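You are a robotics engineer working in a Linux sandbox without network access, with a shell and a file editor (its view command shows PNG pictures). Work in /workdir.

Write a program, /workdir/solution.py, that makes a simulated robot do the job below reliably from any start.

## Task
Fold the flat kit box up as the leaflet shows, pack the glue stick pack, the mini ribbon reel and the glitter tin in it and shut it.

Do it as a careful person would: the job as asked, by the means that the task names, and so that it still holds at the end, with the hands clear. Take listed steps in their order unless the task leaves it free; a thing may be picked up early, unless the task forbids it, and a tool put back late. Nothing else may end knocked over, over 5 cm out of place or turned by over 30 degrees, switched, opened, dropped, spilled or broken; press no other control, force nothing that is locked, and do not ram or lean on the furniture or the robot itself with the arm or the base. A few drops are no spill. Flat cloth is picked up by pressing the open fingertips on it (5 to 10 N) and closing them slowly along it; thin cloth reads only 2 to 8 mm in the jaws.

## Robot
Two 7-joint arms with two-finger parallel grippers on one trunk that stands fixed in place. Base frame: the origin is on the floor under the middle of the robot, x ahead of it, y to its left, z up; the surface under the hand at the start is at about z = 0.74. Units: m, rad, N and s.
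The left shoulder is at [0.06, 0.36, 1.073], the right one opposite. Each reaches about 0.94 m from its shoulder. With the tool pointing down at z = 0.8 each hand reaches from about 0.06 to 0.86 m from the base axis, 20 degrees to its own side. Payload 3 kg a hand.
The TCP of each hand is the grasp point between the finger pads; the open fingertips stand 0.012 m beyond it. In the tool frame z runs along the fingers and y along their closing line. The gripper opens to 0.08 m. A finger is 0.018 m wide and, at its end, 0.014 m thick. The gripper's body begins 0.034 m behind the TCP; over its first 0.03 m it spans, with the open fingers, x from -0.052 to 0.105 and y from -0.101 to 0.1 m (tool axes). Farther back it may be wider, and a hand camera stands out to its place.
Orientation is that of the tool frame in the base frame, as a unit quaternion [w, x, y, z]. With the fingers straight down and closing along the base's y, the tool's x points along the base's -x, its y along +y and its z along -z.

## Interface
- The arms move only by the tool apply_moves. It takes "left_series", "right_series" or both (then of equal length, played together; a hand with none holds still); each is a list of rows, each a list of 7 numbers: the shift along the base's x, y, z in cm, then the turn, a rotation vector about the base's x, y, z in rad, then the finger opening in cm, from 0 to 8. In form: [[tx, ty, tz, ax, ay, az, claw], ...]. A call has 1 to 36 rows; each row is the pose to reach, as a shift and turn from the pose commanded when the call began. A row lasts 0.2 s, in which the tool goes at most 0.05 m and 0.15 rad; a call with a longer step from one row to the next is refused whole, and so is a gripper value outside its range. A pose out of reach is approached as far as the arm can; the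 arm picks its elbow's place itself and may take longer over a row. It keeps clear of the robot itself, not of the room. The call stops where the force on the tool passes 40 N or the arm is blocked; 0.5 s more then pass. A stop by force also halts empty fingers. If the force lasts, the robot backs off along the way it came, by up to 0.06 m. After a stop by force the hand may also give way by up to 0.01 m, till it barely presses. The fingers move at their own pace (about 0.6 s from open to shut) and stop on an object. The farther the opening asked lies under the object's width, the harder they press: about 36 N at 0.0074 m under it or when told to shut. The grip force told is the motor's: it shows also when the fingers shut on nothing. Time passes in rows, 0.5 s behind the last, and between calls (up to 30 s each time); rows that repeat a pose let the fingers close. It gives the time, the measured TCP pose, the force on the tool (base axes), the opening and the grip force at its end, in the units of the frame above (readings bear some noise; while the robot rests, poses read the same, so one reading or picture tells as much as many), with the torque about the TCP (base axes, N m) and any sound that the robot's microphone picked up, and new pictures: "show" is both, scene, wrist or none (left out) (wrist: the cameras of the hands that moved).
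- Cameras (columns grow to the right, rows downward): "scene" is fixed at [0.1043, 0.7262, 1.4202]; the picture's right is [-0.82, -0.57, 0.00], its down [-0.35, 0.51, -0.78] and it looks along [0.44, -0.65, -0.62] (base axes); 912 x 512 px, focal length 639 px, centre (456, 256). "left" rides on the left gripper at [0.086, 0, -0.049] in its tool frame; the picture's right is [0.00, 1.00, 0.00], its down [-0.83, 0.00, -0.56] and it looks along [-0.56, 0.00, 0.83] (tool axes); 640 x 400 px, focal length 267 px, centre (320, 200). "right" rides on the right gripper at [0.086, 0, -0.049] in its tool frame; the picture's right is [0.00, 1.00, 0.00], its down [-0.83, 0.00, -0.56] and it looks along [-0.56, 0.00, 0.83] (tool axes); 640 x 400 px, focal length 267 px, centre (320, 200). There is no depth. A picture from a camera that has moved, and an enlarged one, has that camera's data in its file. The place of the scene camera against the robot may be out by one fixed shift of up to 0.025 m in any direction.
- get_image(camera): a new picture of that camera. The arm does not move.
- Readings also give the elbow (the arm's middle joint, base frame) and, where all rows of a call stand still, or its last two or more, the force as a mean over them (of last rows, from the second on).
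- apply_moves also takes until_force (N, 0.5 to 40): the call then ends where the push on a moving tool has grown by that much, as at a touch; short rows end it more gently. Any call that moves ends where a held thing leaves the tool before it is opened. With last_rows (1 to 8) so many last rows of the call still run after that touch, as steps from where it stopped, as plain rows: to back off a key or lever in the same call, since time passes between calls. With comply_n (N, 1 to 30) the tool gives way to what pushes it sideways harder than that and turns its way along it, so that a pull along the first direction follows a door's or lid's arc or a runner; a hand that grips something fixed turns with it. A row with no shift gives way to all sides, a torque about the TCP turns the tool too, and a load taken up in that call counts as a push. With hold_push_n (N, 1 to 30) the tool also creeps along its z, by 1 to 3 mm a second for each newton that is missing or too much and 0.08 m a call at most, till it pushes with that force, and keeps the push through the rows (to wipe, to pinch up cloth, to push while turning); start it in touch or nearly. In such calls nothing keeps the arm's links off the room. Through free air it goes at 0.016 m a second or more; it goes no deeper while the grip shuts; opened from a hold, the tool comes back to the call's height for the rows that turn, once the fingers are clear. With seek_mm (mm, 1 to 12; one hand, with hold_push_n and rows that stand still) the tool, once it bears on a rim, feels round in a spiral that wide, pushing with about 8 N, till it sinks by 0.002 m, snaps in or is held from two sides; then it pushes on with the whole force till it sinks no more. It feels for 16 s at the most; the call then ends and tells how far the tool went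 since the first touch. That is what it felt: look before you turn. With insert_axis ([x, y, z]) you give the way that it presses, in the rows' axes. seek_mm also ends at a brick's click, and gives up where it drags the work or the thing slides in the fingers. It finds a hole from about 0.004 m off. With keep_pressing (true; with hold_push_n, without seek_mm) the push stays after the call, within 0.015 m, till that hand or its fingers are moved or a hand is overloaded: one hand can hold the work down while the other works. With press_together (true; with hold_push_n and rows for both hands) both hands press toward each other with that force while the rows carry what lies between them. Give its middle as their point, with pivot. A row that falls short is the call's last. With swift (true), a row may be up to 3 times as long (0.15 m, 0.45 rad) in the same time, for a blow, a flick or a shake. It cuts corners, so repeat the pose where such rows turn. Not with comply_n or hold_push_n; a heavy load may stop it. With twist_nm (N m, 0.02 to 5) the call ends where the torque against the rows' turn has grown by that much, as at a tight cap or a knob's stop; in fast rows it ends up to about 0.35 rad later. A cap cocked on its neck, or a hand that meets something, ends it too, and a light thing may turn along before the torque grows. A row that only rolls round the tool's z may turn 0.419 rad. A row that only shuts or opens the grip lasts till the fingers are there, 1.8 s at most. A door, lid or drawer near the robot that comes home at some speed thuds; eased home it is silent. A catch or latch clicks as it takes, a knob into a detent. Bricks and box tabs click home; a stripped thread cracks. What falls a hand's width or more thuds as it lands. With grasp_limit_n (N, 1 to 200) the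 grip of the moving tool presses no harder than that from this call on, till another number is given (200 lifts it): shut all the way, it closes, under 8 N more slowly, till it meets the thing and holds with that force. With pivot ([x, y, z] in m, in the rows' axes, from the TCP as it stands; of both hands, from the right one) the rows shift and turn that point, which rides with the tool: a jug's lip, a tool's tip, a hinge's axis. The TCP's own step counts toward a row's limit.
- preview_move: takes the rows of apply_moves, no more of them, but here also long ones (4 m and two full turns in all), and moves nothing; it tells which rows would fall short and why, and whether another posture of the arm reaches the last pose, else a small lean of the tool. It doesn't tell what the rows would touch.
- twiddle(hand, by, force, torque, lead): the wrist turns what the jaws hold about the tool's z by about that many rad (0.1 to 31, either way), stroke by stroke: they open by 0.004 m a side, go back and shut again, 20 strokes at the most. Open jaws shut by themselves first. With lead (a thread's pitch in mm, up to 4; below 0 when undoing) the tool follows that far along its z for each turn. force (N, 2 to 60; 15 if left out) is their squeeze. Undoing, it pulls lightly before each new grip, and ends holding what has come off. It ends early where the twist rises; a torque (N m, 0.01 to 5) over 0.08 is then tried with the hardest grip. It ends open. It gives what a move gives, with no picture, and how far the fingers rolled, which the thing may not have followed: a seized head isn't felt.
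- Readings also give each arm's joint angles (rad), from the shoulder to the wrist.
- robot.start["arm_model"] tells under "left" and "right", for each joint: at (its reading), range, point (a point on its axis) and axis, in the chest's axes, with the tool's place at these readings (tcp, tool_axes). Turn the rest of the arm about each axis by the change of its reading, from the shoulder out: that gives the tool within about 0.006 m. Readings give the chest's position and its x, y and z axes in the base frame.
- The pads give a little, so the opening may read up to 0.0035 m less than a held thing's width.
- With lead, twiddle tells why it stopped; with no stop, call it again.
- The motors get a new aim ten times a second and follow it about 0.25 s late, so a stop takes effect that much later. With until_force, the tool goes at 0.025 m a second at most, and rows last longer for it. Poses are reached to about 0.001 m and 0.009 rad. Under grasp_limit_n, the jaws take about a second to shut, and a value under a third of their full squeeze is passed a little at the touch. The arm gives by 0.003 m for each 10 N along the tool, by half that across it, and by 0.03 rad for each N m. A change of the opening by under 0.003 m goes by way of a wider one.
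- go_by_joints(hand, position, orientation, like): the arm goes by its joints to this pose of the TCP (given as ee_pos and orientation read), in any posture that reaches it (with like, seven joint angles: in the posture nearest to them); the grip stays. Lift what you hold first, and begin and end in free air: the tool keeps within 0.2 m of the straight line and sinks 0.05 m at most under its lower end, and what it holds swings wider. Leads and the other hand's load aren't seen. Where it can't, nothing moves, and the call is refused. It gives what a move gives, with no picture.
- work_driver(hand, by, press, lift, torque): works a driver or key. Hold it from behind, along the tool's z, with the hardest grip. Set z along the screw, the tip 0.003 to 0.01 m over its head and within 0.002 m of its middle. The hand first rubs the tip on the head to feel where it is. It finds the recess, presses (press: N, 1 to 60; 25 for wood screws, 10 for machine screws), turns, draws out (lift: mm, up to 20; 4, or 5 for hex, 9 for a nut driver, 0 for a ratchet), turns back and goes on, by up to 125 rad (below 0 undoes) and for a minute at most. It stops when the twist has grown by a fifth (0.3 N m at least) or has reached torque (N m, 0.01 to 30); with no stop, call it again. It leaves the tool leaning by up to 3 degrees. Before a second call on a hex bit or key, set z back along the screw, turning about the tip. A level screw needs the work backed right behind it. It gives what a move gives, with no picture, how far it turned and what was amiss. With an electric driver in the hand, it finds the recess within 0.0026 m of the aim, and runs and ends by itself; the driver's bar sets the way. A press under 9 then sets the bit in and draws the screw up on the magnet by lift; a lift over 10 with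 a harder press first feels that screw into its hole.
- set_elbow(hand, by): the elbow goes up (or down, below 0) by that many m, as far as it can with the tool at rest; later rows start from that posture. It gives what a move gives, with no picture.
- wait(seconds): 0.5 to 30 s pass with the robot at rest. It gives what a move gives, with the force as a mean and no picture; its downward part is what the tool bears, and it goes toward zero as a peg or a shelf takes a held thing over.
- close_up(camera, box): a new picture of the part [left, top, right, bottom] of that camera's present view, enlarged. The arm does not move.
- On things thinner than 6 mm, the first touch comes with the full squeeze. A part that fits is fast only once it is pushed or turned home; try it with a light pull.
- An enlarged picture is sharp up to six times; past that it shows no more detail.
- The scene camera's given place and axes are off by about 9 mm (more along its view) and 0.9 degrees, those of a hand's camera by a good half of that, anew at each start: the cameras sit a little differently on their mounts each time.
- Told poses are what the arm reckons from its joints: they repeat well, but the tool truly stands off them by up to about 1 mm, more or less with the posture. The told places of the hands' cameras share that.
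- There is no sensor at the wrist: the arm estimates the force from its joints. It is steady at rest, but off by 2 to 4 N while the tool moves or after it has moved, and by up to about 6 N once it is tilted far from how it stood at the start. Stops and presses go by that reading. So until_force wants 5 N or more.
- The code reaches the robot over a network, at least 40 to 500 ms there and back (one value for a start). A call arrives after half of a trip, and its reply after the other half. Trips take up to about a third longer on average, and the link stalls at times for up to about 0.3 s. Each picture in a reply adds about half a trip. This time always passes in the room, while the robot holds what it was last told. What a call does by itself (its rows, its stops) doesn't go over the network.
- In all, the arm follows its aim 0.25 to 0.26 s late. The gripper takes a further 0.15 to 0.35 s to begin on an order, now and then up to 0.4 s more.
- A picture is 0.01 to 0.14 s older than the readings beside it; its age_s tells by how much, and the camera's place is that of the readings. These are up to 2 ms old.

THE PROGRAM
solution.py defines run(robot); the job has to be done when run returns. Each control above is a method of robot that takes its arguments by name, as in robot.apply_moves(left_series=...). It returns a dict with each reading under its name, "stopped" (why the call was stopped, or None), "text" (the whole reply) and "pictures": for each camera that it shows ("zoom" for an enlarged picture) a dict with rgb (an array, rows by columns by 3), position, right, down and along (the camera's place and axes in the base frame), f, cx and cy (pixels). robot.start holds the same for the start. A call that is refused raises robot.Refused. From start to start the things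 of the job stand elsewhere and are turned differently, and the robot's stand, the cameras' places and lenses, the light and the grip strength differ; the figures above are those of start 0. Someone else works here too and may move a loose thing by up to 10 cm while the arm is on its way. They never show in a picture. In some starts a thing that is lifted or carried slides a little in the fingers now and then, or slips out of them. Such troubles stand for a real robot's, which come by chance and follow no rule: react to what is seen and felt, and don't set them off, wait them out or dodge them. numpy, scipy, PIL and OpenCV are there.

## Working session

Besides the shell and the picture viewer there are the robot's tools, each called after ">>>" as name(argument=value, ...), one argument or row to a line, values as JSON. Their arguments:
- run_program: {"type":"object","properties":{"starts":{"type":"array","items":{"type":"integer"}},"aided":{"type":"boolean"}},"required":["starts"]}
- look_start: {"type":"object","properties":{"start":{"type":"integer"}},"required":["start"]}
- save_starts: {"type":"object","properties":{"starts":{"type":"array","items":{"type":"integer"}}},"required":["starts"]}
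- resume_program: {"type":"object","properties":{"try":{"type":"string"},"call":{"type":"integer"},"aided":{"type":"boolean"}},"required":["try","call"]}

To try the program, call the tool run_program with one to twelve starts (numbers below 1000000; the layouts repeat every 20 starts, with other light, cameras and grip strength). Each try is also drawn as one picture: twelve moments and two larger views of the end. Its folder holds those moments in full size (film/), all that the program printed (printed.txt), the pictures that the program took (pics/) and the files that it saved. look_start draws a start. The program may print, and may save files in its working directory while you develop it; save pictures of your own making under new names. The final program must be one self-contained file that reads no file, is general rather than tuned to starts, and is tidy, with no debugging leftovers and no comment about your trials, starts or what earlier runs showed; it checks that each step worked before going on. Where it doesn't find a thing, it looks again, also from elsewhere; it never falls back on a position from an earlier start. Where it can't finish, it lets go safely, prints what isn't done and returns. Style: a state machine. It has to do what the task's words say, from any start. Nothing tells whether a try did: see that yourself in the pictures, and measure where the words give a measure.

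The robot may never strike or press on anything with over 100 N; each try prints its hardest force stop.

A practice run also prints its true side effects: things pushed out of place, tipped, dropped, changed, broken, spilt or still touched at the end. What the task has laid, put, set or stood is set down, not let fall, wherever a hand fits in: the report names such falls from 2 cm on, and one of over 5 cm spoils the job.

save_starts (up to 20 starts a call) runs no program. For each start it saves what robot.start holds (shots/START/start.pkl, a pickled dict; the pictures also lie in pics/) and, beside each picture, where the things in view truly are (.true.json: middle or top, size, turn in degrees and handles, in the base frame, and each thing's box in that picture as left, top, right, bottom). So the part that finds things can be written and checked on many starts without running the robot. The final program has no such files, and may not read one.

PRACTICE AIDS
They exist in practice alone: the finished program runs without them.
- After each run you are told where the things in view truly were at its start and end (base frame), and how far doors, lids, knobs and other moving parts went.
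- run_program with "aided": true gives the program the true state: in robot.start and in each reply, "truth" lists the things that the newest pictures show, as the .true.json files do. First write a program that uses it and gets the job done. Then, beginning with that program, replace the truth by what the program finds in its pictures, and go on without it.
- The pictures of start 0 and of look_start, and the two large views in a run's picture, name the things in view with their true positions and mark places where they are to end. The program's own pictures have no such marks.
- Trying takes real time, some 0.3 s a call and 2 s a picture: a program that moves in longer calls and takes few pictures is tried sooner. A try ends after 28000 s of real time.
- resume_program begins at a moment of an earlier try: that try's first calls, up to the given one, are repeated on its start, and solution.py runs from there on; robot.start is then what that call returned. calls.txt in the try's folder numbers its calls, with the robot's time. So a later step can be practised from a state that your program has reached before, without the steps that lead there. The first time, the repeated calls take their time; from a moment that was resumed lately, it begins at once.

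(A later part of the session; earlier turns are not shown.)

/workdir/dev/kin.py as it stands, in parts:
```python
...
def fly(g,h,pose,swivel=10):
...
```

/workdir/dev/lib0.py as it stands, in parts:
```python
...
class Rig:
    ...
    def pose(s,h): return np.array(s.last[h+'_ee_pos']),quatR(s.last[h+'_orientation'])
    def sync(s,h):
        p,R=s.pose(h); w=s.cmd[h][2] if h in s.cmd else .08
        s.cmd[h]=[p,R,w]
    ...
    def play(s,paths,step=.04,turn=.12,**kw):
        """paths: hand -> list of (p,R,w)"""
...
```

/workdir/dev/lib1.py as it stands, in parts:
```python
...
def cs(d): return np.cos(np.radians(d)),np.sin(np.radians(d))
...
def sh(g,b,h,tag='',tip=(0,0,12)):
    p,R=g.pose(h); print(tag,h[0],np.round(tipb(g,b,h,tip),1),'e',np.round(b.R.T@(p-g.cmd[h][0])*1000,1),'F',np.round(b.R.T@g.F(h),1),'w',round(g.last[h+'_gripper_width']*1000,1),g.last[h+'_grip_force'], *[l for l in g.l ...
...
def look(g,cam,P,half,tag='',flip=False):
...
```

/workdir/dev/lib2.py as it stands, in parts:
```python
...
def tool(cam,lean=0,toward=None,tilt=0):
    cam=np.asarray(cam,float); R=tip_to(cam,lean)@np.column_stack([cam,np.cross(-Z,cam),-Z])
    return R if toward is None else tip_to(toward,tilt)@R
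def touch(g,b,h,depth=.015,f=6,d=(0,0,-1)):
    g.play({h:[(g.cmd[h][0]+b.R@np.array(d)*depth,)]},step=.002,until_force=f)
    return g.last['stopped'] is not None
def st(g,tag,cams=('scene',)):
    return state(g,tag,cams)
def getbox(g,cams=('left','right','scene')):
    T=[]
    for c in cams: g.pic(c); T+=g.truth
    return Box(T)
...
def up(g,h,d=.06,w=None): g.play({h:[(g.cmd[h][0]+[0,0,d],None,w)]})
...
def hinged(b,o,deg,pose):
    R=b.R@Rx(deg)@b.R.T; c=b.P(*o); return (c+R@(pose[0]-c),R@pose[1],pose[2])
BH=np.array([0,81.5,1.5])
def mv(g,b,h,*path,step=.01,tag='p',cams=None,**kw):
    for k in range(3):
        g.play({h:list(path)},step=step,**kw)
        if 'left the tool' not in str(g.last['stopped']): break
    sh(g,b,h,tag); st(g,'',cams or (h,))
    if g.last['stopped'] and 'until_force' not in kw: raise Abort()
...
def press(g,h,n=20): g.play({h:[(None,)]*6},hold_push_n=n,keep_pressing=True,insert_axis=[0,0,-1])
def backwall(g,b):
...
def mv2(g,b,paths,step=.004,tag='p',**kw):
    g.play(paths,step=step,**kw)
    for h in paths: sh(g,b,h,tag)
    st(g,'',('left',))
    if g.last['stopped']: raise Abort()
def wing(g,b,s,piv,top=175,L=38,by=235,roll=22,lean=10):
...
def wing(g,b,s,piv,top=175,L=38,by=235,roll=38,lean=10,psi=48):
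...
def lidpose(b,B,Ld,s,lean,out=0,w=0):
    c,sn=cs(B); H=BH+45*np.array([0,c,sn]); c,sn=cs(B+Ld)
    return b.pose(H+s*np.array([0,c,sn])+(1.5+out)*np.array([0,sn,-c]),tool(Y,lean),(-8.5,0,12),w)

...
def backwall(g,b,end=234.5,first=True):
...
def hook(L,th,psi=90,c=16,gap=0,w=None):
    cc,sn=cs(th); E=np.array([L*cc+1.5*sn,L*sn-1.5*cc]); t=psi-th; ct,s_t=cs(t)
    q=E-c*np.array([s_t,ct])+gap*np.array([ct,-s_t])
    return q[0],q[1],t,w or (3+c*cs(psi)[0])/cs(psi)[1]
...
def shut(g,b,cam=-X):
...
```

View /workdir/pics/tmp.png

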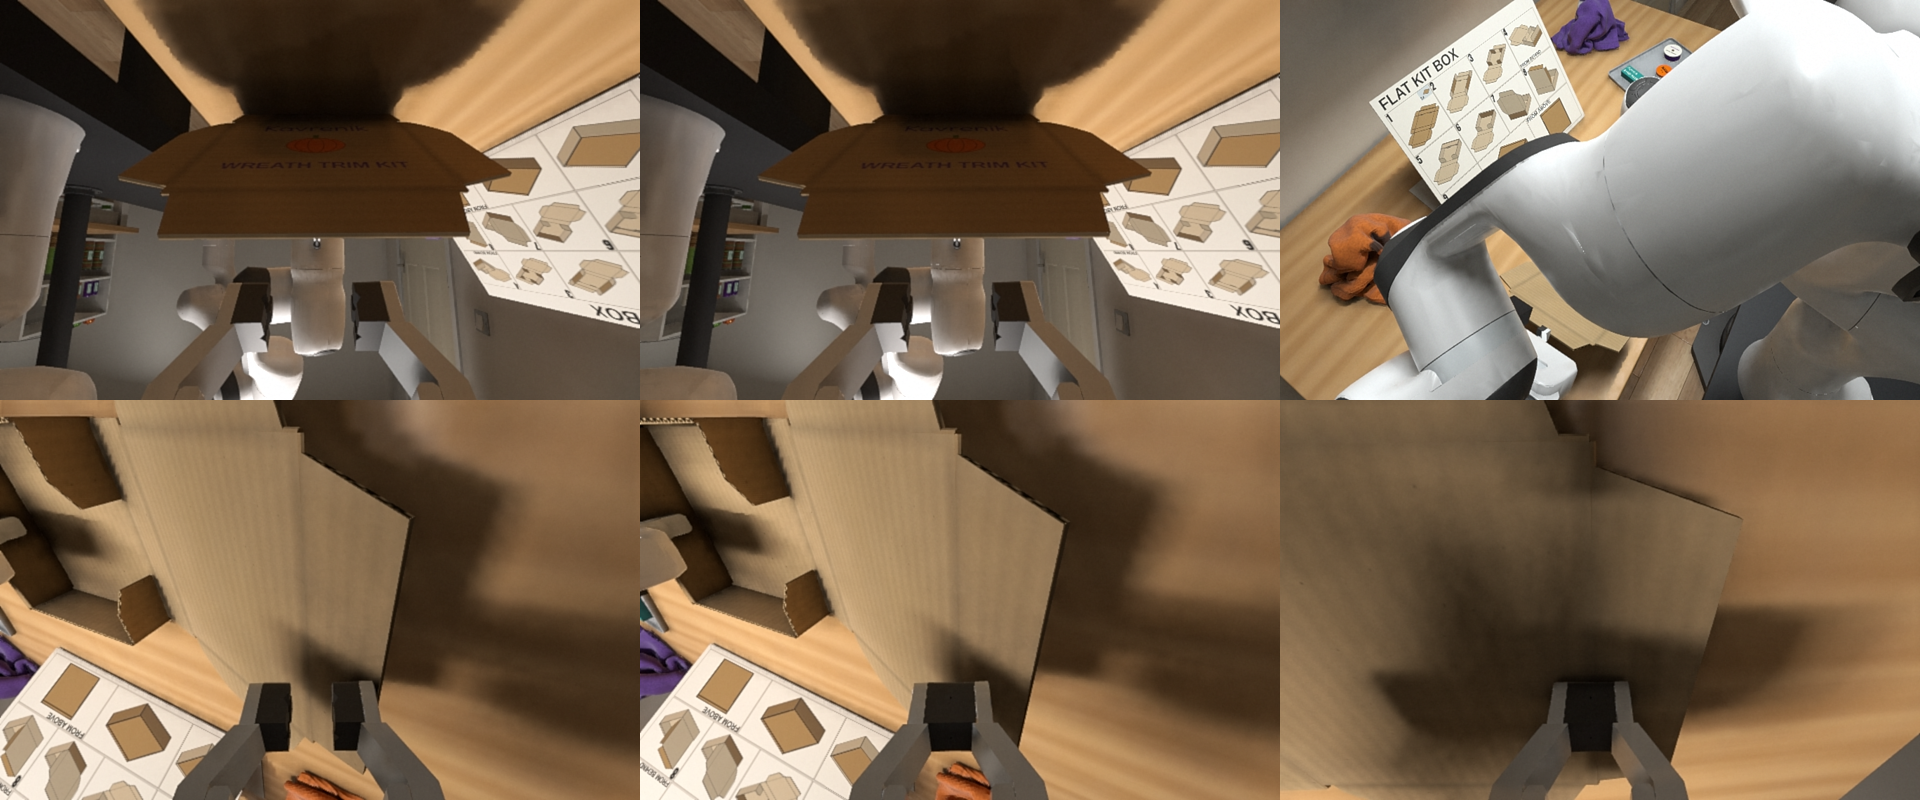

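```bash
cd /workdir; cat >> dev/lib2.py <<'EOF'
def flap(g,b,top=95):
    h='left'; o=np.array([0,279,1.5])
    def W(beta,*a,**k):
        x,z,t,w=hook(37,*a,**k); R=tool(-X,0,Y,t); sg=np.sign(R[:,1]@Y)
        p,R,_=hinged(b,BH,beta,b.pose(o+x*Y+z*Z,R,(0,sg*w/2,12),w)); return p,R,max(0,w-3)/1000
    fly(g,h,W(64,0,48,8,24,50))
    mv(g,b,h,*[W(a,0,48,8,24,50) for a in (55,45,35,25)],W(25,0,48,16,6,35),W(25,0,48),(None,),step=.02,tag='down')
    mv(g,b,h,*[W(25,a,48+a) for a in (7,14,21,28,35,42)],(None,),(None,),step=.008,tag='pinch')
    mv(g,b,h,*[W(25*(top-a)/(top-42),a) for a in np.linspace(50,top,6)],(None,),step=.012,tag='fold')
    mv(g,b,h,W(0,80),W(1,70),W(1,70,90,16,15,45),(None,)); up(g,h,.09); st(g,'rest',(h,))
EOF
cat > dev/p26.py <<'EOF'
def main(robot):
    g=Rig(robot); b=getbox(g)
    flap(g,b); b=getbox(g)
    wing(g,b,-1,120); b=getbox(g)
    wing(g,b,1,88); b=getbox(g)
    backwall(g,b,197.5)
    shut(g,b)
EOF
dev/mk dev/p26.py
```

```text
(no output)
```

>>> resume_program(
  try="058_start1",
  call=283,
  aided=true,
)

```text
start 1: the program ran to its end; ended at 526 s after 97 calls; force stops 1, the hardest at 40 N; side effects: kit box lid is still touched; kit box flap is still touched; picture: runs/059_start1/film.png
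truly, at the start (base frame, m): flat kit box middle [0.463, 0.198, 0.741], turned -1.0 degrees; glue stick pack middle [0.617, -0.156, 0.752], turned 163.0 degrees; flat kit box inside top [0.463, 0.2, 0.743], turned -1.0 degrees; mini ribbon reel middle [0.581, -0.303, 0.753], turned 174.0 degrees; glitter tin middle [0.567, -0.217, 0.753], turned 149.0 degrees; box leaflet middle [0.797, 0.219, 0.873], turned -96.0 degrees; order tray middle [0.59, -0.226, 0.746], turned 159.0 degrees; flat kit box right side middle [0.572, 0.197, 0.741], turned to 0.0 degrees (shut 90.0, open 0.0); flat kit box right back ear middle [0.572, 0.301, 0.741], turned to 0.0 degrees (shut 90.0, open 0.0); flat kit box right front ear middle [0.57, 0.091, 0.741], turned to -0.0 degrees (shut 90.0, open 0.0); flat kit box back wall middle [0.464, 0.303, 0.741], turned to -0.0 degrees (shut 90.0, open 0.0); flat kit box front wall middle [0.461, 0.094, 0.741], turned to -0.0 degrees (shut 90.0, open 0.0); flat kit box right lid wing middle [0.564, 0.404, 0.741], turned to 0.0 degrees (shut 90.0, open 0.0); flat kit box wall top middle [0.461, 0.068, 0.741], turned to -0.0 degrees (shut 90.0, open 0.0); flat kit box inner wall middle [0.461, 0.043, 0.741], turned to -0.0 degrees (shut 90.0, open 0.0); purple t-shirt middle [0.832, -0.255, 0.776], its own corners (two of the hem, then the upper outer ends) [[0.832, -0.175, 0.742], [0.843, -0.248, 0.742], [0.74, -0.302, 0.741], [0.915, -0.2, 0.741]], the middle of its top edge [0.819, -0.337, 0.745], 19% lying open
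truly, at the end (base frame, m): flat kit box middle [0.431, 0.273, 0.742], turned 1.0 degrees; flat kit box wall top middle [0.432, 0.195, 0.787], turned to 92.0 degrees (shut 90.0, open 0.0); flat kit box lid middle [0.429, 0.358, 0.806], turned to 123.3 degrees (shut 90.0, open 0.0); flat kit box lid flap middle [0.43, 0.315, 0.851], turned to 142.4 degrees (shut 90.0, open 0.0); flat kit box inner wall middle [0.432, 0.199, 0.765], turned to 87.1 degrees (shut 90.0, open 0.0); flat kit box front wall middle [0.432, 0.192, 0.765], turned to 89.4 degrees (shut 90.0, open 0.0); flat kit box left front ear middle [0.374, 0.194, 0.765], turned to 89.6 degrees (shut 90.0, open 0.0); flat kit box right lid wing middle [0.508, 0.344, 0.799], turned to 103.4 degrees (shut 90.0, open 0.0); flat kit box left lid wing middle [0.352, 0.341, 0.799], turned to 103.5 degrees (shut 90.0, open 0.0); flat kit box back wall middle [0.429, 0.378, 0.741], turned to 0.3 degrees (shut 90.0, open 0.0); flat kit box left back ear middle [0.353, 0.327, 0.764], turned to 157.4 degrees (shut 90.0, open 0.0); flat kit box left side middle [0.344, 0.272, 0.765], turned to 90.4 degrees (shut 90.0, open 0.0); box leaflet middle [0.797, 0.219, 0.873], turned -96.0 degrees
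truly, parts that move: flat kit box right side turns from 90 (shut) to 0 (open) degrees: 0 at the start, 0 to 90.9 on the way, 90.5 at the end; flat kit box right back ear turns from 90 (shut) to 0 (open) degrees: 0 at the start, 0 to 157.9 on the way, 157.9 at the end; flat kit box right front ear turns from 90 (shut) to 0 (open) degrees: -0 at the start, -0 to 89.8 on the way, 89.6 at the end; flat kit box back wall turns from 90 (shut) to 0 (open) degrees: -0 at the start, -1.6 to 90.6 on the way, 0.3 at the end; flat kit box front wall turns from 90 (shut) to 0 (open) degrees: -0 at the start, -0 to 90.6 on the way, 89.4 at the end; flat kit box right lid wing turns from 90 (shut) to 0 (open) degrees: 0 at the start, 0 to 172 on the way, 103.4 at the end; flat kit box wall top turns from 90 (shut) to 0 (open) degrees: -0 at the start, -0 to 93.4 on the way, 92 at the end; flat kit box inner wall turns from 90 (shut) to 0 (open) degrees: -0 at the start, -0 to 88.1 on the way, 87.1 at the end
```

```bash
cd /workdir; dev/lg 170
```

```text
down l [0.4 280.6 88.7] e [0.4 0.7 0.5] F [1.3 2.4 1.9] w 16.0 2.9 ## 7 t0 Lid=2 fl=4
pinch l [0.4 269.4 104.6] e [0.4 0.7 0.3] F [1.5 2. 0.2] w 2.6 19.1 ## 9 t0 Lid=4 fl=40
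fold l [-0.1 277.5 22.9] e [-0.2 0.3 0.5] F [1.1 0.5 0.3] w 2.6 19.5 ## 11 t0 fl=95
p l [0.2 279.6 26.2] e [0.2 -0.5 -0.5] F [2.2 -0.2 0.1] w 41.6 0.0 ## 13 t0 Lid=2 fl=48 ## 15 rest t0 Lid=2 fl=48
down l [-57. 226.1 134.8] e [0.4 0.1 0.5] F [1.7 -1.1 0.8] w 16.0 2.6 ## 23 t38 lb=88 lw=4 rw=2 fl=48
pinch l [-41.8 226. 147.8] e [0.3 -0.1 -0.1] F [1.3 -2.3 0.4] w 2.5 28.3 ## 25 t38 lb=88 lw=40 fl=48
p l [-75. 226.6 23.5] e [-0.1 0.5 0.5] F [-2.5 0.9 1.1] w 2.3 28.3
p r [0.1 -77.9 20.2] e [0. 0.1 0.2] F [0.6 -1.3 0. ] w 9.2 38.7 ## 27 t0 lb=88 lw=107 fl=48
open l [-84.1 225.9 32. ] e [-0. -0.1 -0.2] F [0.4 -1.5 0. ] w 60.1 0.0 ## 29 t0 lb=88 B=2 Lid=2 lw=54 fl=48
p l [-38.8 219.9 20.2] e [-0.8 -0.1 1.2] F [-3.1 -1.3 4.2] w 40.7 1.7 ## 33 t0 lb=88 lw=136 fl=48
flat l [-31.7 219.9 6.3] e [0.3 -0.1 2.3] F [0.9 -1.3 5.9] w 40.2 0.0 ## 35 t0 lb=88 lw=172 fl=48
rest l [-72.2 219.4 99.9] e [-0.2 -0.6 -0.1] F [-1.4 -0.4 -0.3] w 40.2 0.1 ## 37 t0 lb=88 lw=91 fl=48
NOTE ['stopped in row 6 (left hand): the held thing left the tool; the commanded pose is now the measured one']
down l [64.2 226. 114.4] e [0. 0.1 -0.2] F [-0.3 0. -0.2] w 15.0 0.2 ## 49 t35 lb=88 Lid=3 rw=8 fl=48
pinch l [49.5 226. 128.1] e [0.5 -0.1 -0.1] F [1.2 -0.9 -2.6] w 2.3 39.1 ## 51 t36 lb=88 rw=43 fl=47
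p l [75. 226.1 24. ] e [0. 0. 0.9] F [-0. -1.4 3.6] w 2.3 39.2
p r [0.8 -78.1 21.3] e [0.8 -0.1 1.3] F [-2.4 -0.1 3.7] w 9.4 38.6 ## 53 t1 rw=109 fl=47
open l [84.2 226.1 32.1] e [0.2 0.1 -0.1] F [1. -1.2 0.6] w 60.1 0.1 ## 55 t1 Lid=2 rw=55 fl=47
p l [38. 219.6 20.6] e [-0.1 -0.4 1.6] F [2.4 -0.7 5.4] w 40.6 0.8 ## 59 t0 lw=91 rw=143 fl=47
flat l [31.9 219.7 6.6] e [-0.2 -0.3 2.6] F [0.8 -0.5 9. ] w 40.4 0.0 ## 61 t0 lw=91 rw=172 fl=47
rest l [71.9 219.7 100.3] e [-0.1 -0.3 0.3] F [0.3 -1. -0.9] w 40.3 0.0 ## 63 t0 rw=92 fl=47
tilted r [0.2 -80.5 19.7] e [0.2 0. -0.8] F [0.7 0.7 -0.6] w 9.2 38.6 ## 73 t6 lb=88 B=2 Lid=2 lw=91 rw=92 fl=47
p l [0.4 269.9 19.2] e [0.4 -0.6 -0.7] F [1.1 0.6 -1.4] w 30.3 0.1 ## 75 t6 lb=88 B=3 Lid=2 lw=91 rw=92 fl=48
p r [0.9 -78.3 20.3] e [0.9 -0.3 0.3] F [-0.8 0.3 0.3] w 9.4 39.2 ## 77 t0 lb=88 B=12 Lid=4 lw=91 rw=92 fl=48
upright l [0.3 43.6 165.3] e [0.3 -0. -0.2] F [1.1 1.6 0.4] w 30.4 0.2 ## 79 t0 B=91 Lid=20 lw=91 rw=92 fl=48
rest l [0.1 241.7 148.7] e [0.1 -0.7 0.5] F [1.7 -2.3 0.1] w 30.3 0.0 ## 81 t0 lb=88 B=37 Lid=6 lw=91 rw=92 fl=48
top r [-0. -77.8 48.8] F [-3.8 -1. 15.8] w 70.1 0.1
p l [1. 67.1 105.2] e [0.9 3.6 2.3] F [2.5 9.2 7.4] w 80.1 1.1 ## 95 t0 lb=133 rb=133 B=13 Lid=100 lw=100 rw=100 fl=111
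NOTE ['stopped in row 5 (left hand): the force on the tool passed its limit at 40 N (the readings are from after the stop); the commanded pose is now the measured one']
p l [1.9 54. 77.1] F [1. 0.4 4.2] w 80.0 0.9 ## 97 t0 lb=158 Lid=123 lw=104 rw=103 fl=143
ABORT
380 525.8 s get_image
```

```bash
cd /workdir; ls $(dev/last)pics | tail -20; ls $(dev/last)film; tail -14 $(dev/last)calls.txt
```

```text
404_left.json
404_left.png
406_left.json
406_left.png
408_left.json
408_left.png
410_left.json
410_left.png
412_left.json
412_left.png
415_left.json
415_left.png
416_right.json
416_right.png
417_scene.json
417_scene.png
426_left.json
426_left.png
428_right.json
428_right.png
00_349s.png
01_368s.png
02_384s.png
03_404s.png
04_404s.png
05_427s.png
06_427s.png
07_441s.png
08_465s.png
09_481s.png
10_504s.png
11_526s.png
367 503.8 s get_image
368 504.1 s get_image
369 504.4 s get_image
370 509.0 s go_by_joints
371 510.6 s apply_moves
372 511.8 s apply_moves
373 513.4 s apply_moves
374 515.3 s apply_moves
375 518.2 s go_by_joints
376 519.9 s apply_moves
377 523.6 s apply_moves
378 523.8 s get_image
379 525.6 s apply_moves
380 525.8 s get_image
```

View /workdir/runs/059_start1/film.png

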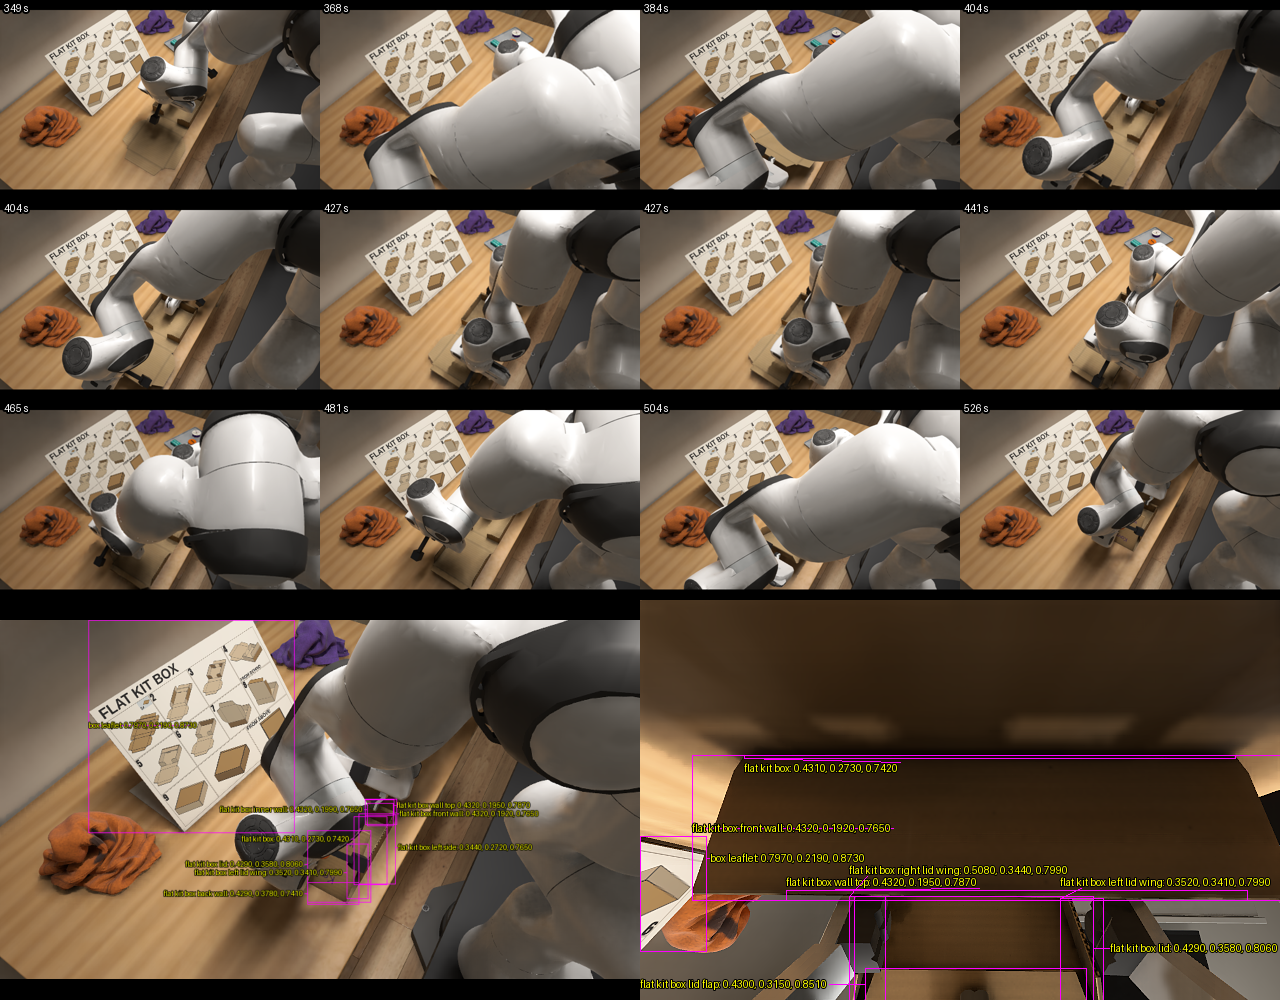

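```bash
cd /workdir; cat >> dev/lib2.py <<'EOF'
def precrease(g,b,ld=55):
    h='left'
    P=lambda B,Ld,out=0,s=132: lidpose(b,B,Ld,s,45,out,30)
    def Q(a,k=20,out=0):
        c,s=cs(a); E=BH+(197.5+out)*np.array([0,c,s])+1.5*np.array([0,s,-c]); c,s=cs(max(a,45))
        return b.pose(E-k*np.array([0,c,s]),tool(Y,45),(-8.5,0,12),30)
    fly(g,h,Q(28,out=45))
    mv(g,b,h,Q(28),Q(35),Q(45),*[P(a,5) for a in range(50,91,10)],*[P(90,l) for l in np.linspace(15,ld,5)],(None,),step=.02,tag='creased',cams=('left','right'))
    mv(g,b,h,P(90,40),P(75,32),P(60,28),P(45,24),P(30,20,10),step=.02,tag='rest',cams=('left','right'))
def shut(g,b,cam=-X):
    h='left'
    def C(B,Ld,t,out=0,s=80.7):
        H=BH+45*np.array([0,*cs(B)]); c,sn=cs(B+Ld); q=H+s*np.array([0,c,sn])+(1.5+out)*np.array([0,sn,-c])
        R=tool(cam,0,Y,t); sg=-np.sign(R[:,1]@Y); outer=t<180-B-Ld
        return b.pose(q,R,(0,sg*(40+(13 if outer else 0)),12),80)
    def K(phi,dy=0,c=9):
        t=phi+np.degrees(np.arctan((c+1.5)/80)); R=tool(cam,0,Y,t); sg=np.sign(R[:,1]@Y)
        return b.pose(np.array([0,81.5+dy,46.5])+1.5*np.array([0,cs(t)[0],-cs(t)[1]]),R,(0,sg*40,12-c),80)
    fly(g,h,C(40,26,48,50,100))
    mv(g,b,h,C(40,26,48,0,93),C(55,28,50,0,93),step=.02,cams=('left','right'))
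    mv(g,b,h,C(70,32,50,0,93),C(85,38,50,0,93),step=.02,cams=('left','right'))
    mv(g,b,h,K(42,2),step=.015,cams=('left','right'))
    mv(g,b,h,K(35,1),K(27,1),(None,),step=.015,cams=('left','right'))
    g.play({'right':[(g.cmd['right'][0]+[0,0,.009],),(g.cmd['right'][0]+b.R@[0,-.05,.012],)]}); g.sync('right'); st(g,'free',('right',))
    def Fp(phi,fl,r=29,out=0):
        H=np.array([0,81.5-152.5*cs(phi)[0],46.5+152.5*cs(phi)[1]]); c,sn=cs(phi-fl)
        return b.pose(H+r*np.array([0,-c,sn])+(1.5+out)*np.array([0,sn,c]),tool(-Y,45),(-8.5,0,12),70)
    Q=lambda y,z: b.pose((0,y,z),tool(-Y,45),(-8.5,0,12),70)
    mv(g,b,'right',Q(-125,75),Q(-115,115),Fp(27,45,29,5),step=.02)
    for ph,fl in ((26,60),(24,72),(22,84),(19,94),(17,100)):
        mv2(g,b,{'right':[Fp(ph,fl),(None,)],h:[K(ph),(None,)]},step=.005); st(g,'',('right',))
    for ph in (14,11):
        mv(g,b,h,K(ph),(None,),step=.003,cams=('right',))
    look(g,'right',b.P(0,-60,50),.12,'in')
    mv(g,b,'right',Q(-90,66),Q(-140,100))
    for ph in (6,2,0,-1.5):
        mv(g,b,h,K(ph),(None,),step=.003,cams=('right',))
    g.play({h:[K(0,5),K(5,8)]}); up(g,h,.08); st(g,'end',('right','left'))
    g.last=g.r.wait(seconds=20); st(g,'waited',('right','left'))
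    look(g,'scene',b.P(0,0,40),.2,'end'); look(g,'right',b.P(0,-60,50),.12,'end')
EOF
cat > dev/p27.py <<'EOF'
def main(robot):
    g=Rig(robot); b=getbox(g)
    precrease(g,b)
    shut(g,b)
EOF
dev/mk dev/p27.py
```

```text
(no output)
```

>>> resume_program(
  try="059_start1",
  call=374,
  aided=true,
)

```text
start 1: the program ran to its end; ended at 543 s after 25 calls; force stops 1, the hardest at 40 N; side effects: kit box lid is still touched; picture: runs/060_start1/film.png
truly, at the start (base frame, m): flat kit box middle [0.463, 0.198, 0.741], turned -1.0 degrees; glue stick pack middle [0.617, -0.156, 0.752], turned 163.0 degrees; flat kit box inside top [0.463, 0.2, 0.743], turned -1.0 degrees; mini ribbon reel middle [0.581, -0.303, 0.753], turned 174.0 degrees; glitter tin middle [0.567, -0.217, 0.753], turned 149.0 degrees; box leaflet middle [0.797, 0.219, 0.873], turned -96.0 degrees; order tray middle [0.59, -0.226, 0.746], turned 159.0 degrees; flat kit box right side middle [0.572, 0.197, 0.741], turned to 0.0 degrees (shut 90.0, open 0.0); flat kit box right back ear middle [0.572, 0.301, 0.741], turned to 0.0 degrees (shut 90.0, open 0.0); flat kit box right front ear middle [0.57, 0.091, 0.741], turned to -0.0 degrees (shut 90.0, open 0.0); flat kit box back wall middle [0.464, 0.303, 0.741], turned to -0.0 degrees (shut 90.0, open 0.0); flat kit box front wall middle [0.461, 0.094, 0.741], turned to -0.0 degrees (shut 90.0, open 0.0); flat kit box right lid wing middle [0.564, 0.404, 0.741], turned to 0.0 degrees (shut 90.0, open 0.0); flat kit box wall top middle [0.461, 0.068, 0.741], turned to -0.0 degrees (shut 90.0, open 0.0); flat kit box inner wall middle [0.461, 0.043, 0.741], turned to -0.0 degrees (shut 90.0, open 0.0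); purple t-shirt middle [0.832, -0.255, 0.776], its own corners (two of the hem, then the upper outer ends) [[0.832, -0.175, 0.742], [0.843, -0.248, 0.742], [0.74, -0.302, 0.741], [0.915, -0.2, 0.741]], the middle of its top edge [0.819, -0.337, 0.745], 19% lying open
truly, at the end (base frame, m): flat kit box middle [0.43, 0.274, 0.741], turned 1.0 degrees; flat kit box wall top middle [0.432, 0.195, 0.786], turned to 91.9 degrees (shut 90.0, open 0.0); flat kit box inner wall middle [0.432, 0.199, 0.764], turned to 87.2 degrees (shut 90.0, open 0.0); flat kit box front wall middle [0.432, 0.192, 0.764], turned to 89.4 degrees (shut 90.0, open 0.0); flat kit box lid middle [0.43, 0.304, 0.843], turned to 43.5 degrees (shut 90.0, open 0.0); flat kit box back wall middle [0.429, 0.356, 0.764], turned to 89.5 degrees (shut 90.0, open 0.0); flat kit box left front ear middle [0.374, 0.194, 0.764], turned to 89.6 degrees (shut 90.0, open 0.0); flat kit box right back ear middle [0.49, 0.353, 0.764], turned to 90.8 degrees (shut 90.0, open 0.0); flat kit box left back ear middle [0.368, 0.351, 0.764], turned to 89.5 degrees (shut 90.0, open 0.0); flat kit box right lid wing middle [0.512, 0.29, 0.833], turned to 91.6 degrees (shut 90.0, open 0.0); flat kit box left lid wing middle [0.348, 0.288, 0.833], turned to 90.6 degrees (shut 90.0, open 0.0); flat kit box lid flap middle [0.431, 0.235, 0.907], turned to 20.8 degrees (shut 90.0, open 0.0); flat kit box left side middle [0.344, 0.272, 0.764], turned to 90.4 degrees (shut 90.0, open 0.0); flat kit box right side middle [0.517, 0.275, 0.764], turned to 90.5 degrees (shut 90.0, open 0.0); box leaflet middle [0.797, 0.219, 0.873], turned -96.0 degrees
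truly, parts that move: flat kit box right side turns from 90 (shut) to 0 (open) degrees: 0 at the start, 0 to 90.8 on the way, 90.5 at the end; flat kit box right back ear turns from 90 (shut) to 0 (open) degrees: 0 at the start, 0 to 91.2 on the way, 90.8 at the end; flat kit box right front ear turns from 90 (shut) to 0 (open) degrees: -0 at the start, -0 to -0 on the way, -0 at the end; flat kit box back wall turns from 90 (shut) to 0 (open) degrees: -0 at the start, -1.4 to 90.6 on the way, 89.5 at the end; flat kit box front wall turns from 90 (shut) to 0 (open) degrees: -0 at the start, -0 to 90.5 on the way, 89.4 at the end; flat kit box right lid wing turns from 90 (shut) to 0 (open) degrees: 0 at the start, 0 to 172 on the way, 91.6 at the end; flat kit box wall top turns from 90 (shut) to 0 (open) degrees: -0 at the start, -0 to 93.2 on the way, 91.9 at the end; flat kit box inner wall turns from 90 (shut) to 0 (open) degrees: -0 at the start, -0 to 88.1 on the way, 87.2 at the end
```

```bash
cd /workdir; dev/lg 170
```

```text
creased l [0.3 -18.9 117.9] e [0.3 0.9 0.5] F [3. 2.9 2.7] w 30.2 0.1 ## 8 t0 B=91 Lid=55 lw=91 rw=92 fl=2
rest l [-0.6 219.5 111.5] e [-0.6 -0.6 -0.2] F [1.7 0.7 -0.5] w 30.3 0.0 ## 11 t0 lb=88 B=45 Lid=25 lw=91 rw=92 fl=20
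p l [-0.2 154.9 89.8] e [-0.2 0.6 -0.1] F [2.2 0.8 -1.2] w 79.7 0.1 ## 16 t0 lb=88 B=56 Lid=27 lw=91 rw=92 fl=20
p l [0.1 70. 84.4] e [0.1 -0.1 -0.2] F [2.6 -1.1 2.3] w 79.8 0.2 ## 19 t0 B=85 Lid=38 lw=91 rw=92 fl=21
p l [0.7 55.4 71.4] e [0.7 3.7 1.6] F [0.8 7.2 4.5] w 80.0 0.5 ## 22 t0 B=91 Lid=44 lw=91 rw=92 fl=21
NOTE ['stopped in row 2 (right hand): the force on the tool passed its limit at 40 N (the readings are from after the stop); the commanded pose is now the measured one']
p l [0.1 52.9 70.1] F [1.9 -1. 0. ] w 79.8 0.1 ## 25 t0 B=90 Lid=44 lw=91 rw=92 fl=21
ABORT
399 542.6 s get_image
```

```bash
cd /workdir; ls $(dev/last)pics | grep png | tail -14 | tr '\n' ' '; dev/pv 428 429 431 432 441 442 444 445 
```

```text
428_right.png 429_scene.png 433_left.png 434_right.png 436_left.png 437_right.png 441_left.png 442_right.png 444_left.png 445_right.png 447_left.png 448_right.png 450_left.png 451_right.png ['428_right.png', '429_scene.png', '441_left.png', '442_right.png', '444_left.png', '445_right.png']
```

```bash
cd /workdir; dev/pv 433 434 437 447 448 451; cat runs/060_start1/printed.txt | tail -5; tail -8 runs/060_start1/log.txt
```

```text
['433_left.png', '434_right.png', '437_right.png', '447_left.png', '448_right.png', '451_right.png']
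p l [ 0.1 70.  84.4] e [ 0.1 -0.1 -0.2] F [ 2.6 -1.1  2.3] w 79.8 0.2
## 19  t0 L=90 R=90 lf=90 lb=89 rb=90 F=90 T=92 I=87 B=85 Lid=38 lw=91 rw=92 fl=21
p l [ 0.7 55.4 71.4] e [0.7 3.7 1.6] F [0.8 7.2 4.5] w 80.0 0.5
## 22  t0 L=90 R=90 lf=90 lb=91 rb=91 F=90 T=92 I=87 B=91 Lid=44 lw=91 rw=92 fl=21
NOTE ['stopped in row 2 (right hand): the force on the tool passed its limit at 40 N (the readings are from after the stop); the commanded pose is now the measured one']
p l [ 0.1 52.9 70.1] e [0. 0. 0.] F [ 1.9 -1.   0. ] w 79.8 0.1
## 25  t0 L=90 R=90 lf=90 lb=90 rb=91 F=89 T=92 I=87 B=90 Lid=44 lw=91 rw=92 fl=21
ABORT
```

View /workdir/pics/tmp.png

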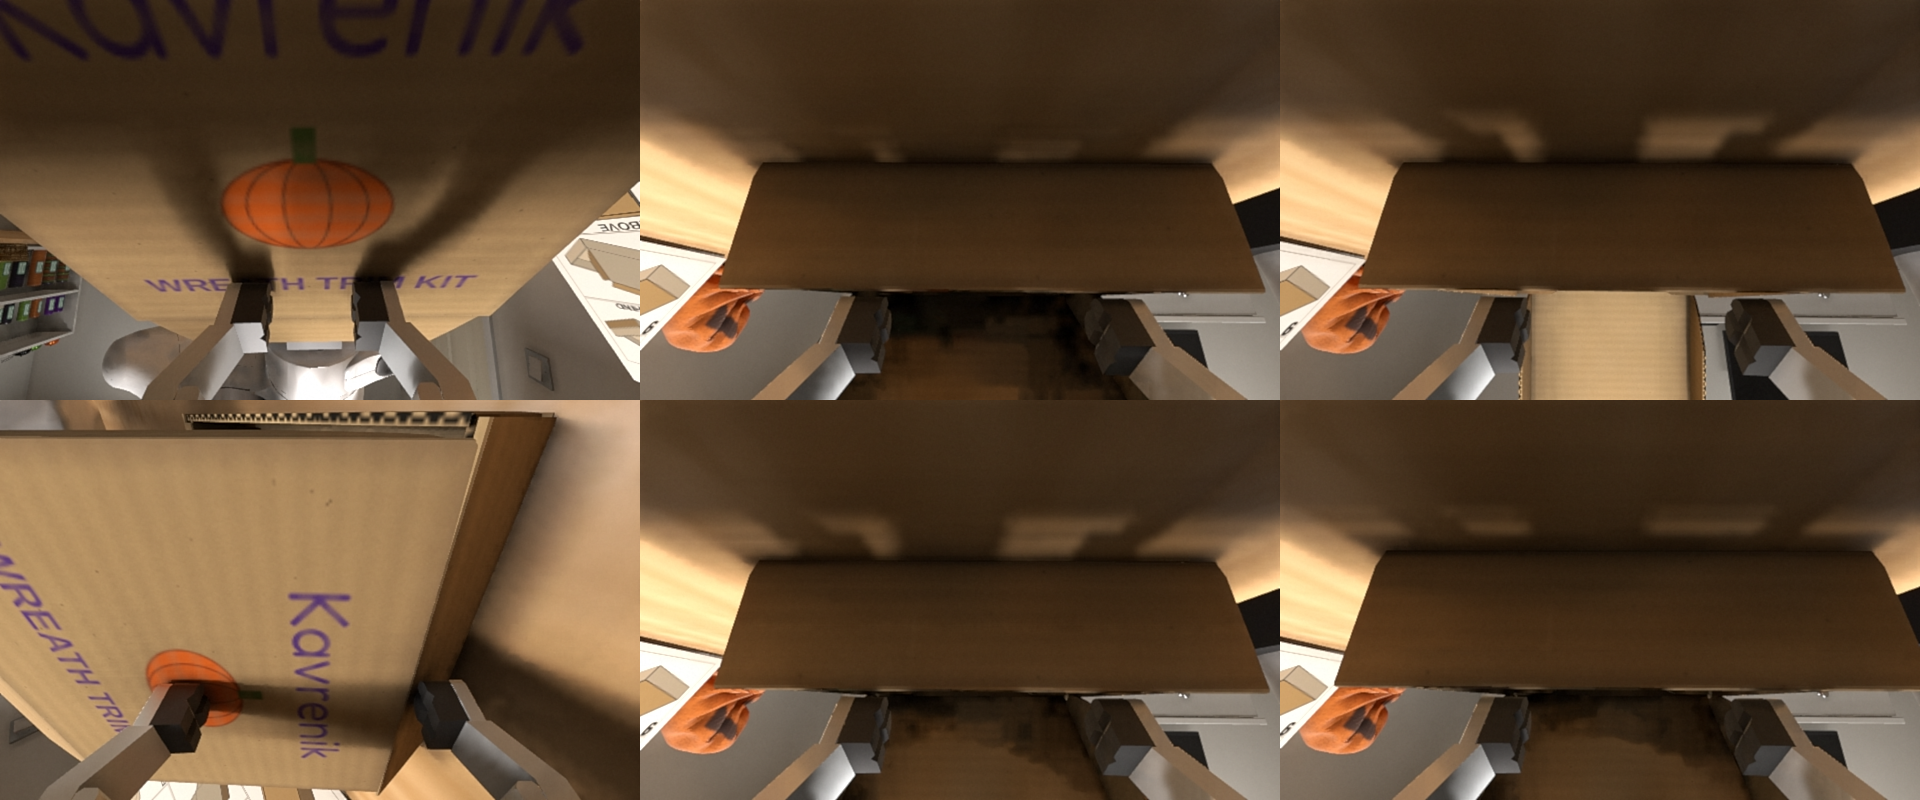

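```bash
cd /workdir; cat >> dev/lib2.py <<'EOF'
def toppress(g,b,lean=52):
    R=tool(-Y,lean); P=lambda z: b.pose((0,-78,z),R,(8.5,0,12),70)
    fly(g,'right',P(110)); g.play({'right':[P(54)]}); touch(g,b,'right'); press(g,'right',12); sh(g,b,'right','top',(8.5,0,12))
def shut(g,b,cam=-X):
    h='left'
    def C(B,Ld,t,out=0,s=80.7):
        H=BH+45*np.array([0,*cs(B)]); c,sn=cs(B+Ld); q=H+s*np.array([0,c,sn])+(1.5+out)*np.array([0,sn,-c])
        R=tool(cam,0,Y,t); sg=-np.sign(R[:,1]@Y); outer=t<180-B-Ld
        return b.pose(q,R,(0,sg*(40+(13 if outer else 0)),12),80)
    def K(phi,dy=0):
        R=tool(cam,0,Y,phi+5); sg=np.sign(R[:,1]@Y)
        return b.pose((0,83.5+dy,40),R,(0,sg*40,12),80)
    fly(g,h,C(40,22,48,50,100))
    mv(g,b,h,C(40,22,48,0,93),C(55,25,50,0,93),C(70,30,50,0,93),C(85,38,50,0,93),step=.02,cams=('left','right'))
    mv(g,b,h,K(42,1),step=.015,cams=('left','right'))
    g.play({'right':[(g.cmd['right'][0]+[0,0,.009],),(g.cmd['right'][0]+b.R@[0,-.07,.012],)]}); g.sync('right'); st(g,'free',('right',))
    mv(g,b,h,K(35),K(27),(None,),step=.015,cams=('left','right'))
    def Fp(phi,fl,r=29,out=0):
        H=np.array([0,81.5-152.5*cs(phi)[0],46.5+152.5*cs(phi)[1]]); c,sn=cs(phi-fl)
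        return b.pose(H+r*np.array([0,-c,sn])+(1.5+out)*np.array([0,sn,c]),tool(-Y,45),(-8.5,0,12),70)
    Q=lambda y,z: b.pose((0,y,z),tool(-Y,45),(-8.5,0,12),70)
    mv(g,b,'right',Q(-135,75),Q(-125,120),Fp(27,45,29,8),step=.02)
    for ph,fl in ((26,60),(24,72),(22,84),(19,94),(17,100)):
        mv2(g,b,{'right':[Fp(ph,fl),(None,)],h:[K(ph),(None,)]},step=.005); st(g,'',('right',))
    for ph in (14,11):
        mv(g,b,h,K(ph),(None,),step=.003,cams=('right',))
    look(g,'right',b.P(0,-60,50),.12,'in')
    mv(g,b,'right',Q(-90,66),Q(-140,100))
    for ph in (6,2,0,-1.5):
        mv(g,b,h,K(ph),(None,),step=.003,cams=('right',))
    g.play({h:[K(0,5),K(5,8)]}); up(g,h,.08); st(g,'end',('right','left'))
    g.last=g.r.wait(seconds=20); st(g,'waited',('right','left'))
    look(g,'scene',b.P(0,0,40),.2,'end'); look(g,'right',b.P(0,-60,50),.12,'end')
EOF
cat > dev/p27.py <<'EOF'
def main(robot):
    g=Rig(robot); b=getbox(g)
    toppress(g,b)
    precrease(g,b,48)
    shut(g,b)
EOF
dev/mk dev/p27.py
```

```text
(no output)
```

>>> resume_program(
  try="059_start1",
  call=369,
  aided=true,
)

```text
start 1: the program ran to its end; ended at 595 s after 71 calls; force stops 0; side effects: kit box lid is still touched; picture: runs/061_start1/film.png
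truly, at the start (base frame, m): flat kit box middle [0.463, 0.198, 0.741], turned -1.0 degrees; glue stick pack middle [0.617, -0.156, 0.752], turned 163.0 degrees; flat kit box inside top [0.463, 0.2, 0.743], turned -1.0 degrees; mini ribbon reel middle [0.581, -0.303, 0.753], turned 174.0 degrees; glitter tin middle [0.567, -0.217, 0.753], turned 149.0 degrees; box leaflet middle [0.797, 0.219, 0.873], turned -96.0 degrees; order tray middle [0.59, -0.226, 0.746], turned 159.0 degrees; flat kit box right side middle [0.572, 0.197, 0.741], turned to 0.0 degrees (shut 90.0, open 0.0); flat kit box right back ear middle [0.572, 0.301, 0.741], turned to 0.0 degrees (shut 90.0, open 0.0); flat kit box right front ear middle [0.57, 0.091, 0.741], turned to -0.0 degrees (shut 90.0, open 0.0); flat kit box back wall middle [0.464, 0.303, 0.741], turned to -0.0 degrees (shut 90.0, open 0.0); flat kit box front wall middle [0.461, 0.094, 0.741], turned to -0.0 degrees (shut 90.0, open 0.0); flat kit box right lid wing middle [0.564, 0.404, 0.741], turned to 0.0 degrees (shut 90.0, open 0.0); flat kit box wall top middle [0.461, 0.068, 0.741], turned to -0.0 degrees (shut 90.0, open 0.0); flat kit box inner wall middle [0.461, 0.043, 0.741], turned to -0.0 degrees (shut 90.0, open 0.0); purple t-shirt middle [0.832, -0.255, 0.776], its own corners (two of the hem, then the upper outer ends) [[0.832, -0.175, 0.742], [0.843, -0.248, 0.742], [0.74, -0.302, 0.741], [0.915, -0.2, 0.741]], the middle of its top edge [0.819, -0.337, 0.745], 19% lying open
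truly, at the end (base frame, m): flat kit box middle [0.43, 0.263, 0.741], turned 1.0 degrees; glue stick pack middle [0.617, -0.156, 0.752], turned 163.0 degrees; flat kit box lid middle [0.429, 0.308, 0.842], turned to 59.7 degrees (shut 90.0, open 0.0); flat kit box wall top middle [0.431, 0.185, 0.786], turned to 91.7 degrees (shut 90.0, open 0.0); flat kit box front wall middle [0.432, 0.181, 0.764], turned to 89.4 degrees (shut 90.0, open 0.0); flat kit box lid flap middle [0.431, 0.24, 0.904], turned to 34.3 degrees (shut 90.0, open 0.0); flat kit box inner wall middle [0.431, 0.188, 0.764], turned to 87.4 degrees (shut 90.0, open 0.0); flat kit box right lid wing middle [0.511, 0.295, 0.833], turned to 90.7 degrees (shut 90.0, open 0.0); flat kit box left lid wing middle [0.348, 0.292, 0.833], turned to 89.7 degrees (shut 90.0, open 0.0); flat kit box left front ear middle [0.374, 0.184, 0.764], turned to 89.6 degrees (shut 90.0, open 0.0); flat kit box back wall middle [0.429, 0.352, 0.763], turned to 71.6 degrees (shut 90.0, open 0.0); flat kit box left back ear middle [0.368, 0.341, 0.764], turned to 88.5 degrees (shut 90.0, open 0.0); flat kit box right back ear middle [0.49, 0.343, 0.764], turned to 88.5 degrees (shut 90.0, open 0.0); flat kit box right side middle [0.516, 0.265, 0.764], turned to 90.4 degrees (shut 90.0, open 0.0); flat kit box left side middle [0.344, 0.262, 0.764], turned to 90.3 degrees (shut 90.0, open 0.0); box leaflet middle [0.797, 0.219, 0.873], turned -96.0 degrees
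truly, parts that move: flat kit box right side turns from 90 (shut) to 0 (open) degrees: 0 at the start, 0 to 90.8 on the way, 90.4 at the end; flat kit box right back ear turns from 90 (shut) to 0 (open) degrees: 0 at the start, 0 to 90.7 on the way, 88.5 at the end; flat kit box right front ear turns from 90 (shut) to 0 (open) degrees: -0 at the start, -0 to -0 on the way, -0 at the end; flat kit box back wall turns from 90 (shut) to 0 (open) degrees: -0 at the start, -1.4 to 90.6 on the way, 71.6 at the end; flat kit box front wall turns from 90 (shut) to 0 (open) degrees: -0 at the start, -0 to 90.4 on the way, 89.4 at the end; flat kit box right lid wing turns from 90 (shut) to 0 (open) degrees: 0 at the start, 0 to 172 on the way, 90.7 at the end; flat kit box wall top turns from 90 (shut) to 0 (open) degrees: -0 at the start, -0 to 93.2 on the way, 91.7 at the end; flat kit box inner wall turns from 90 (shut) to 0 (open) degrees: -0 at the start, -0 to 88.1 on the way, 87.4 at the end
```

```bash
cd /workdir; dev/lg 170
```

```text
top r [-0. -77.3 49.1] F [-0.6 -1. 12.5] w 70.3 0.0
creased l [-0.1 -9.9 130.5] e [-0.1 -0.3 0.6] F [0.3 0.6 0.1] w 30.3 0.1 ## 13 t0 B=91 Lid=48 lw=91 rw=92 fl=48
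rest l [0.1 219.9 111.6] e [0.1 -0.3 -0.1] F [1.7 0.6 -2. ] w 30.3 0.1 ## 16 t0 B=44 Lid=21 lw=91 rw=92 fl=48
p l [-0.5 70. 84.8] e [-0.5 -0.1 0.2] F [1. 1.2 1.1] w 79.7 0.1 ## 21 t0 B=89 Lid=33 lw=91 rw=92 fl=48
p l [0.1 57. 69.2] e [0.1 -0.2 -0.1] F [1.8 1.6 2.7] w 79.8 0.2 ## 24 t0 B=91 Lid=45 lw=91 rw=92 fl=48 ## 26 free t0 B=90 Lid=44 lw=91 rw=92 fl=48
p l [0.1 49.7 61.6] e [0.1 0.2 0.4] F [-1.1 0. 2.1] w 79.8 0.3 ## 29 t0 B=91 Lid=58 lw=91 rw=92 fl=48
p r [1. -92.4 109.1] e [1. -1.4 -0.6] F [-2.2 -5.7 0.3] w 70.2 0.0 ## 31 t0 B=90 Lid=56 lw=90 rw=92 fl=56
p r [1.1 -87.8 92.2] e [1.1 -1.3 -0.1] F [-0.6 -3.8 1.4] w 70.2 0.1
p l [0.8 50.1 62.4] e [0.7 1. 1.7] F [-0.6 1.6 4.9] w 79.8 0.1 ## 33 t0 B=90 Lid=58 lw=90 rw=92 fl=75 ## 34 t0 B=90 Lid=58 lw=90 rw=92 fl=75
p r [1. -85.2 82.2] e [1. -0.8 0.3] F [-1.8 -4.6 1.5] w 70.2 0.1
p l [0.7 49.4 61.1] e [0.7 1. 1.6] F [-1.4 2.2 5.3] w 79.7 0.1 ## 36 t0 B=90 Lid=60 lw=90 rw=92 fl=78 ## 37 t0 B=90 Lid=60 lw=90 rw=92 fl=78
p r [0.9 -82.3 72.3] e [0.9 -1.4 -0.3] F [0.2 -4.2 1.4] w 70.2 0.1
p l [1. 48.9 60.3] e [1. 1.1 2.1] F [-2. 4.3 5.9] w 79.7 0.0 ## 39 t0 B=90 Lid=62 lw=90 rw=92 fl=87 ## 40 t0 B=90 Lid=62 lw=90 rw=92 fl=87
p r [0.9 -79.6 61.6] e [0.9 -1.9 -0.8] F [0.7 -3.9 1.6] w 70.2 0.2
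p l [0.9 48. 58.7] e [0.9 1.2 2.4] F [-0.8 3.2 7.5] w 79.7 0.1 ## 42 t0 B=90 Lid=66 lw=90 rw=92 fl=94 ## 43 t0 B=90 Lid=66 lw=90 rw=92 fl=94
p r [0.9 -76.7 55.2] e [0.9 -1.3 -1.2] F [0.7 -3.8 -0.1] w 70.2 0.0
p l [1.3 47.4 58. ] e [1.3 1.1 3. ] F [-0.2 3.7 8.2] w 79.7 0.0 ## 45 t0 B=91 Lid=67 lw=90 rw=92 fl=101 ## 46 t0 B=91 Lid=67 lw=90 rw=92 fl=101
p l [1.1 47.6 59. ] e [1.1 2.1 5.9] F [-1.8 6. 16.8] w 79.7 0.0 ## 48 t0 B=91 Lid=68 lw=90 rw=92 fl=100
p l [2. 47.5 60.1] e [2. 2.9 8.9] F [-7.3 7.5 26.5] w 79.7 0.1 ## 50 t0 B=91 Lid=68 lw=90 rw=92 fl=101 ## 51 in t0 B=91 Lid=68 lw=90 rw=92 fl=101
p r [0.2 -146.2 94.2] e [0.2 -0.1 0.2] F [-0.8 -1. 2.8] w 70.2 0.0 ## 53 t0 B=87 Lid=81 lw=90 rw=91 fl=34
p l [0.1 43.6 48. ] e [0.1 -0.6 0.4] F [0.4 -2.2 1.2] w 79.8 0.2 ## 55 t0 B=89 Lid=84 lw=90 rw=91 fl=34
p l [0.1 43.4 46.4] e [0.1 -0.3 1.5] F [0.3 -1. 4.5] w 79.8 0.1 ## 57 t0 B=90 Lid=87 lw=90 rw=91 fl=29
p l [0.3 42.7 47. ] e [0.4 -0.8 3.5] F [-1.7 1. 9.9] w 79.7 0.1 ## 59 t0 B=90 Lid=87 lw=90 rw=91 fl=24
p l [0.6 42.9 47.1] e [0.6 -0.4 4.7] F [-2.7 -0.9 12.1] w 80.0 0.3 ## 61 t0 B=90 Lid=88 lw=90 rw=91 fl=18 ## 65 end t0 lb=88 rb=88 B=72 Lid=60 lw=90 rw=91 fl=34 ## 68 waited t0 lb=88 rb=88 B=72 Lid=60 lw=90 rw=91 fl=34 ## 70 end t0 lb=88 rb=88 B=72 Lid=60 lw=90 rw=91 fl=34 ## 71 end t0 lb=88 rb=88 B=72 Lid=60 lw=90 rw=91 fl=34
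440 595.1 s close_up
```

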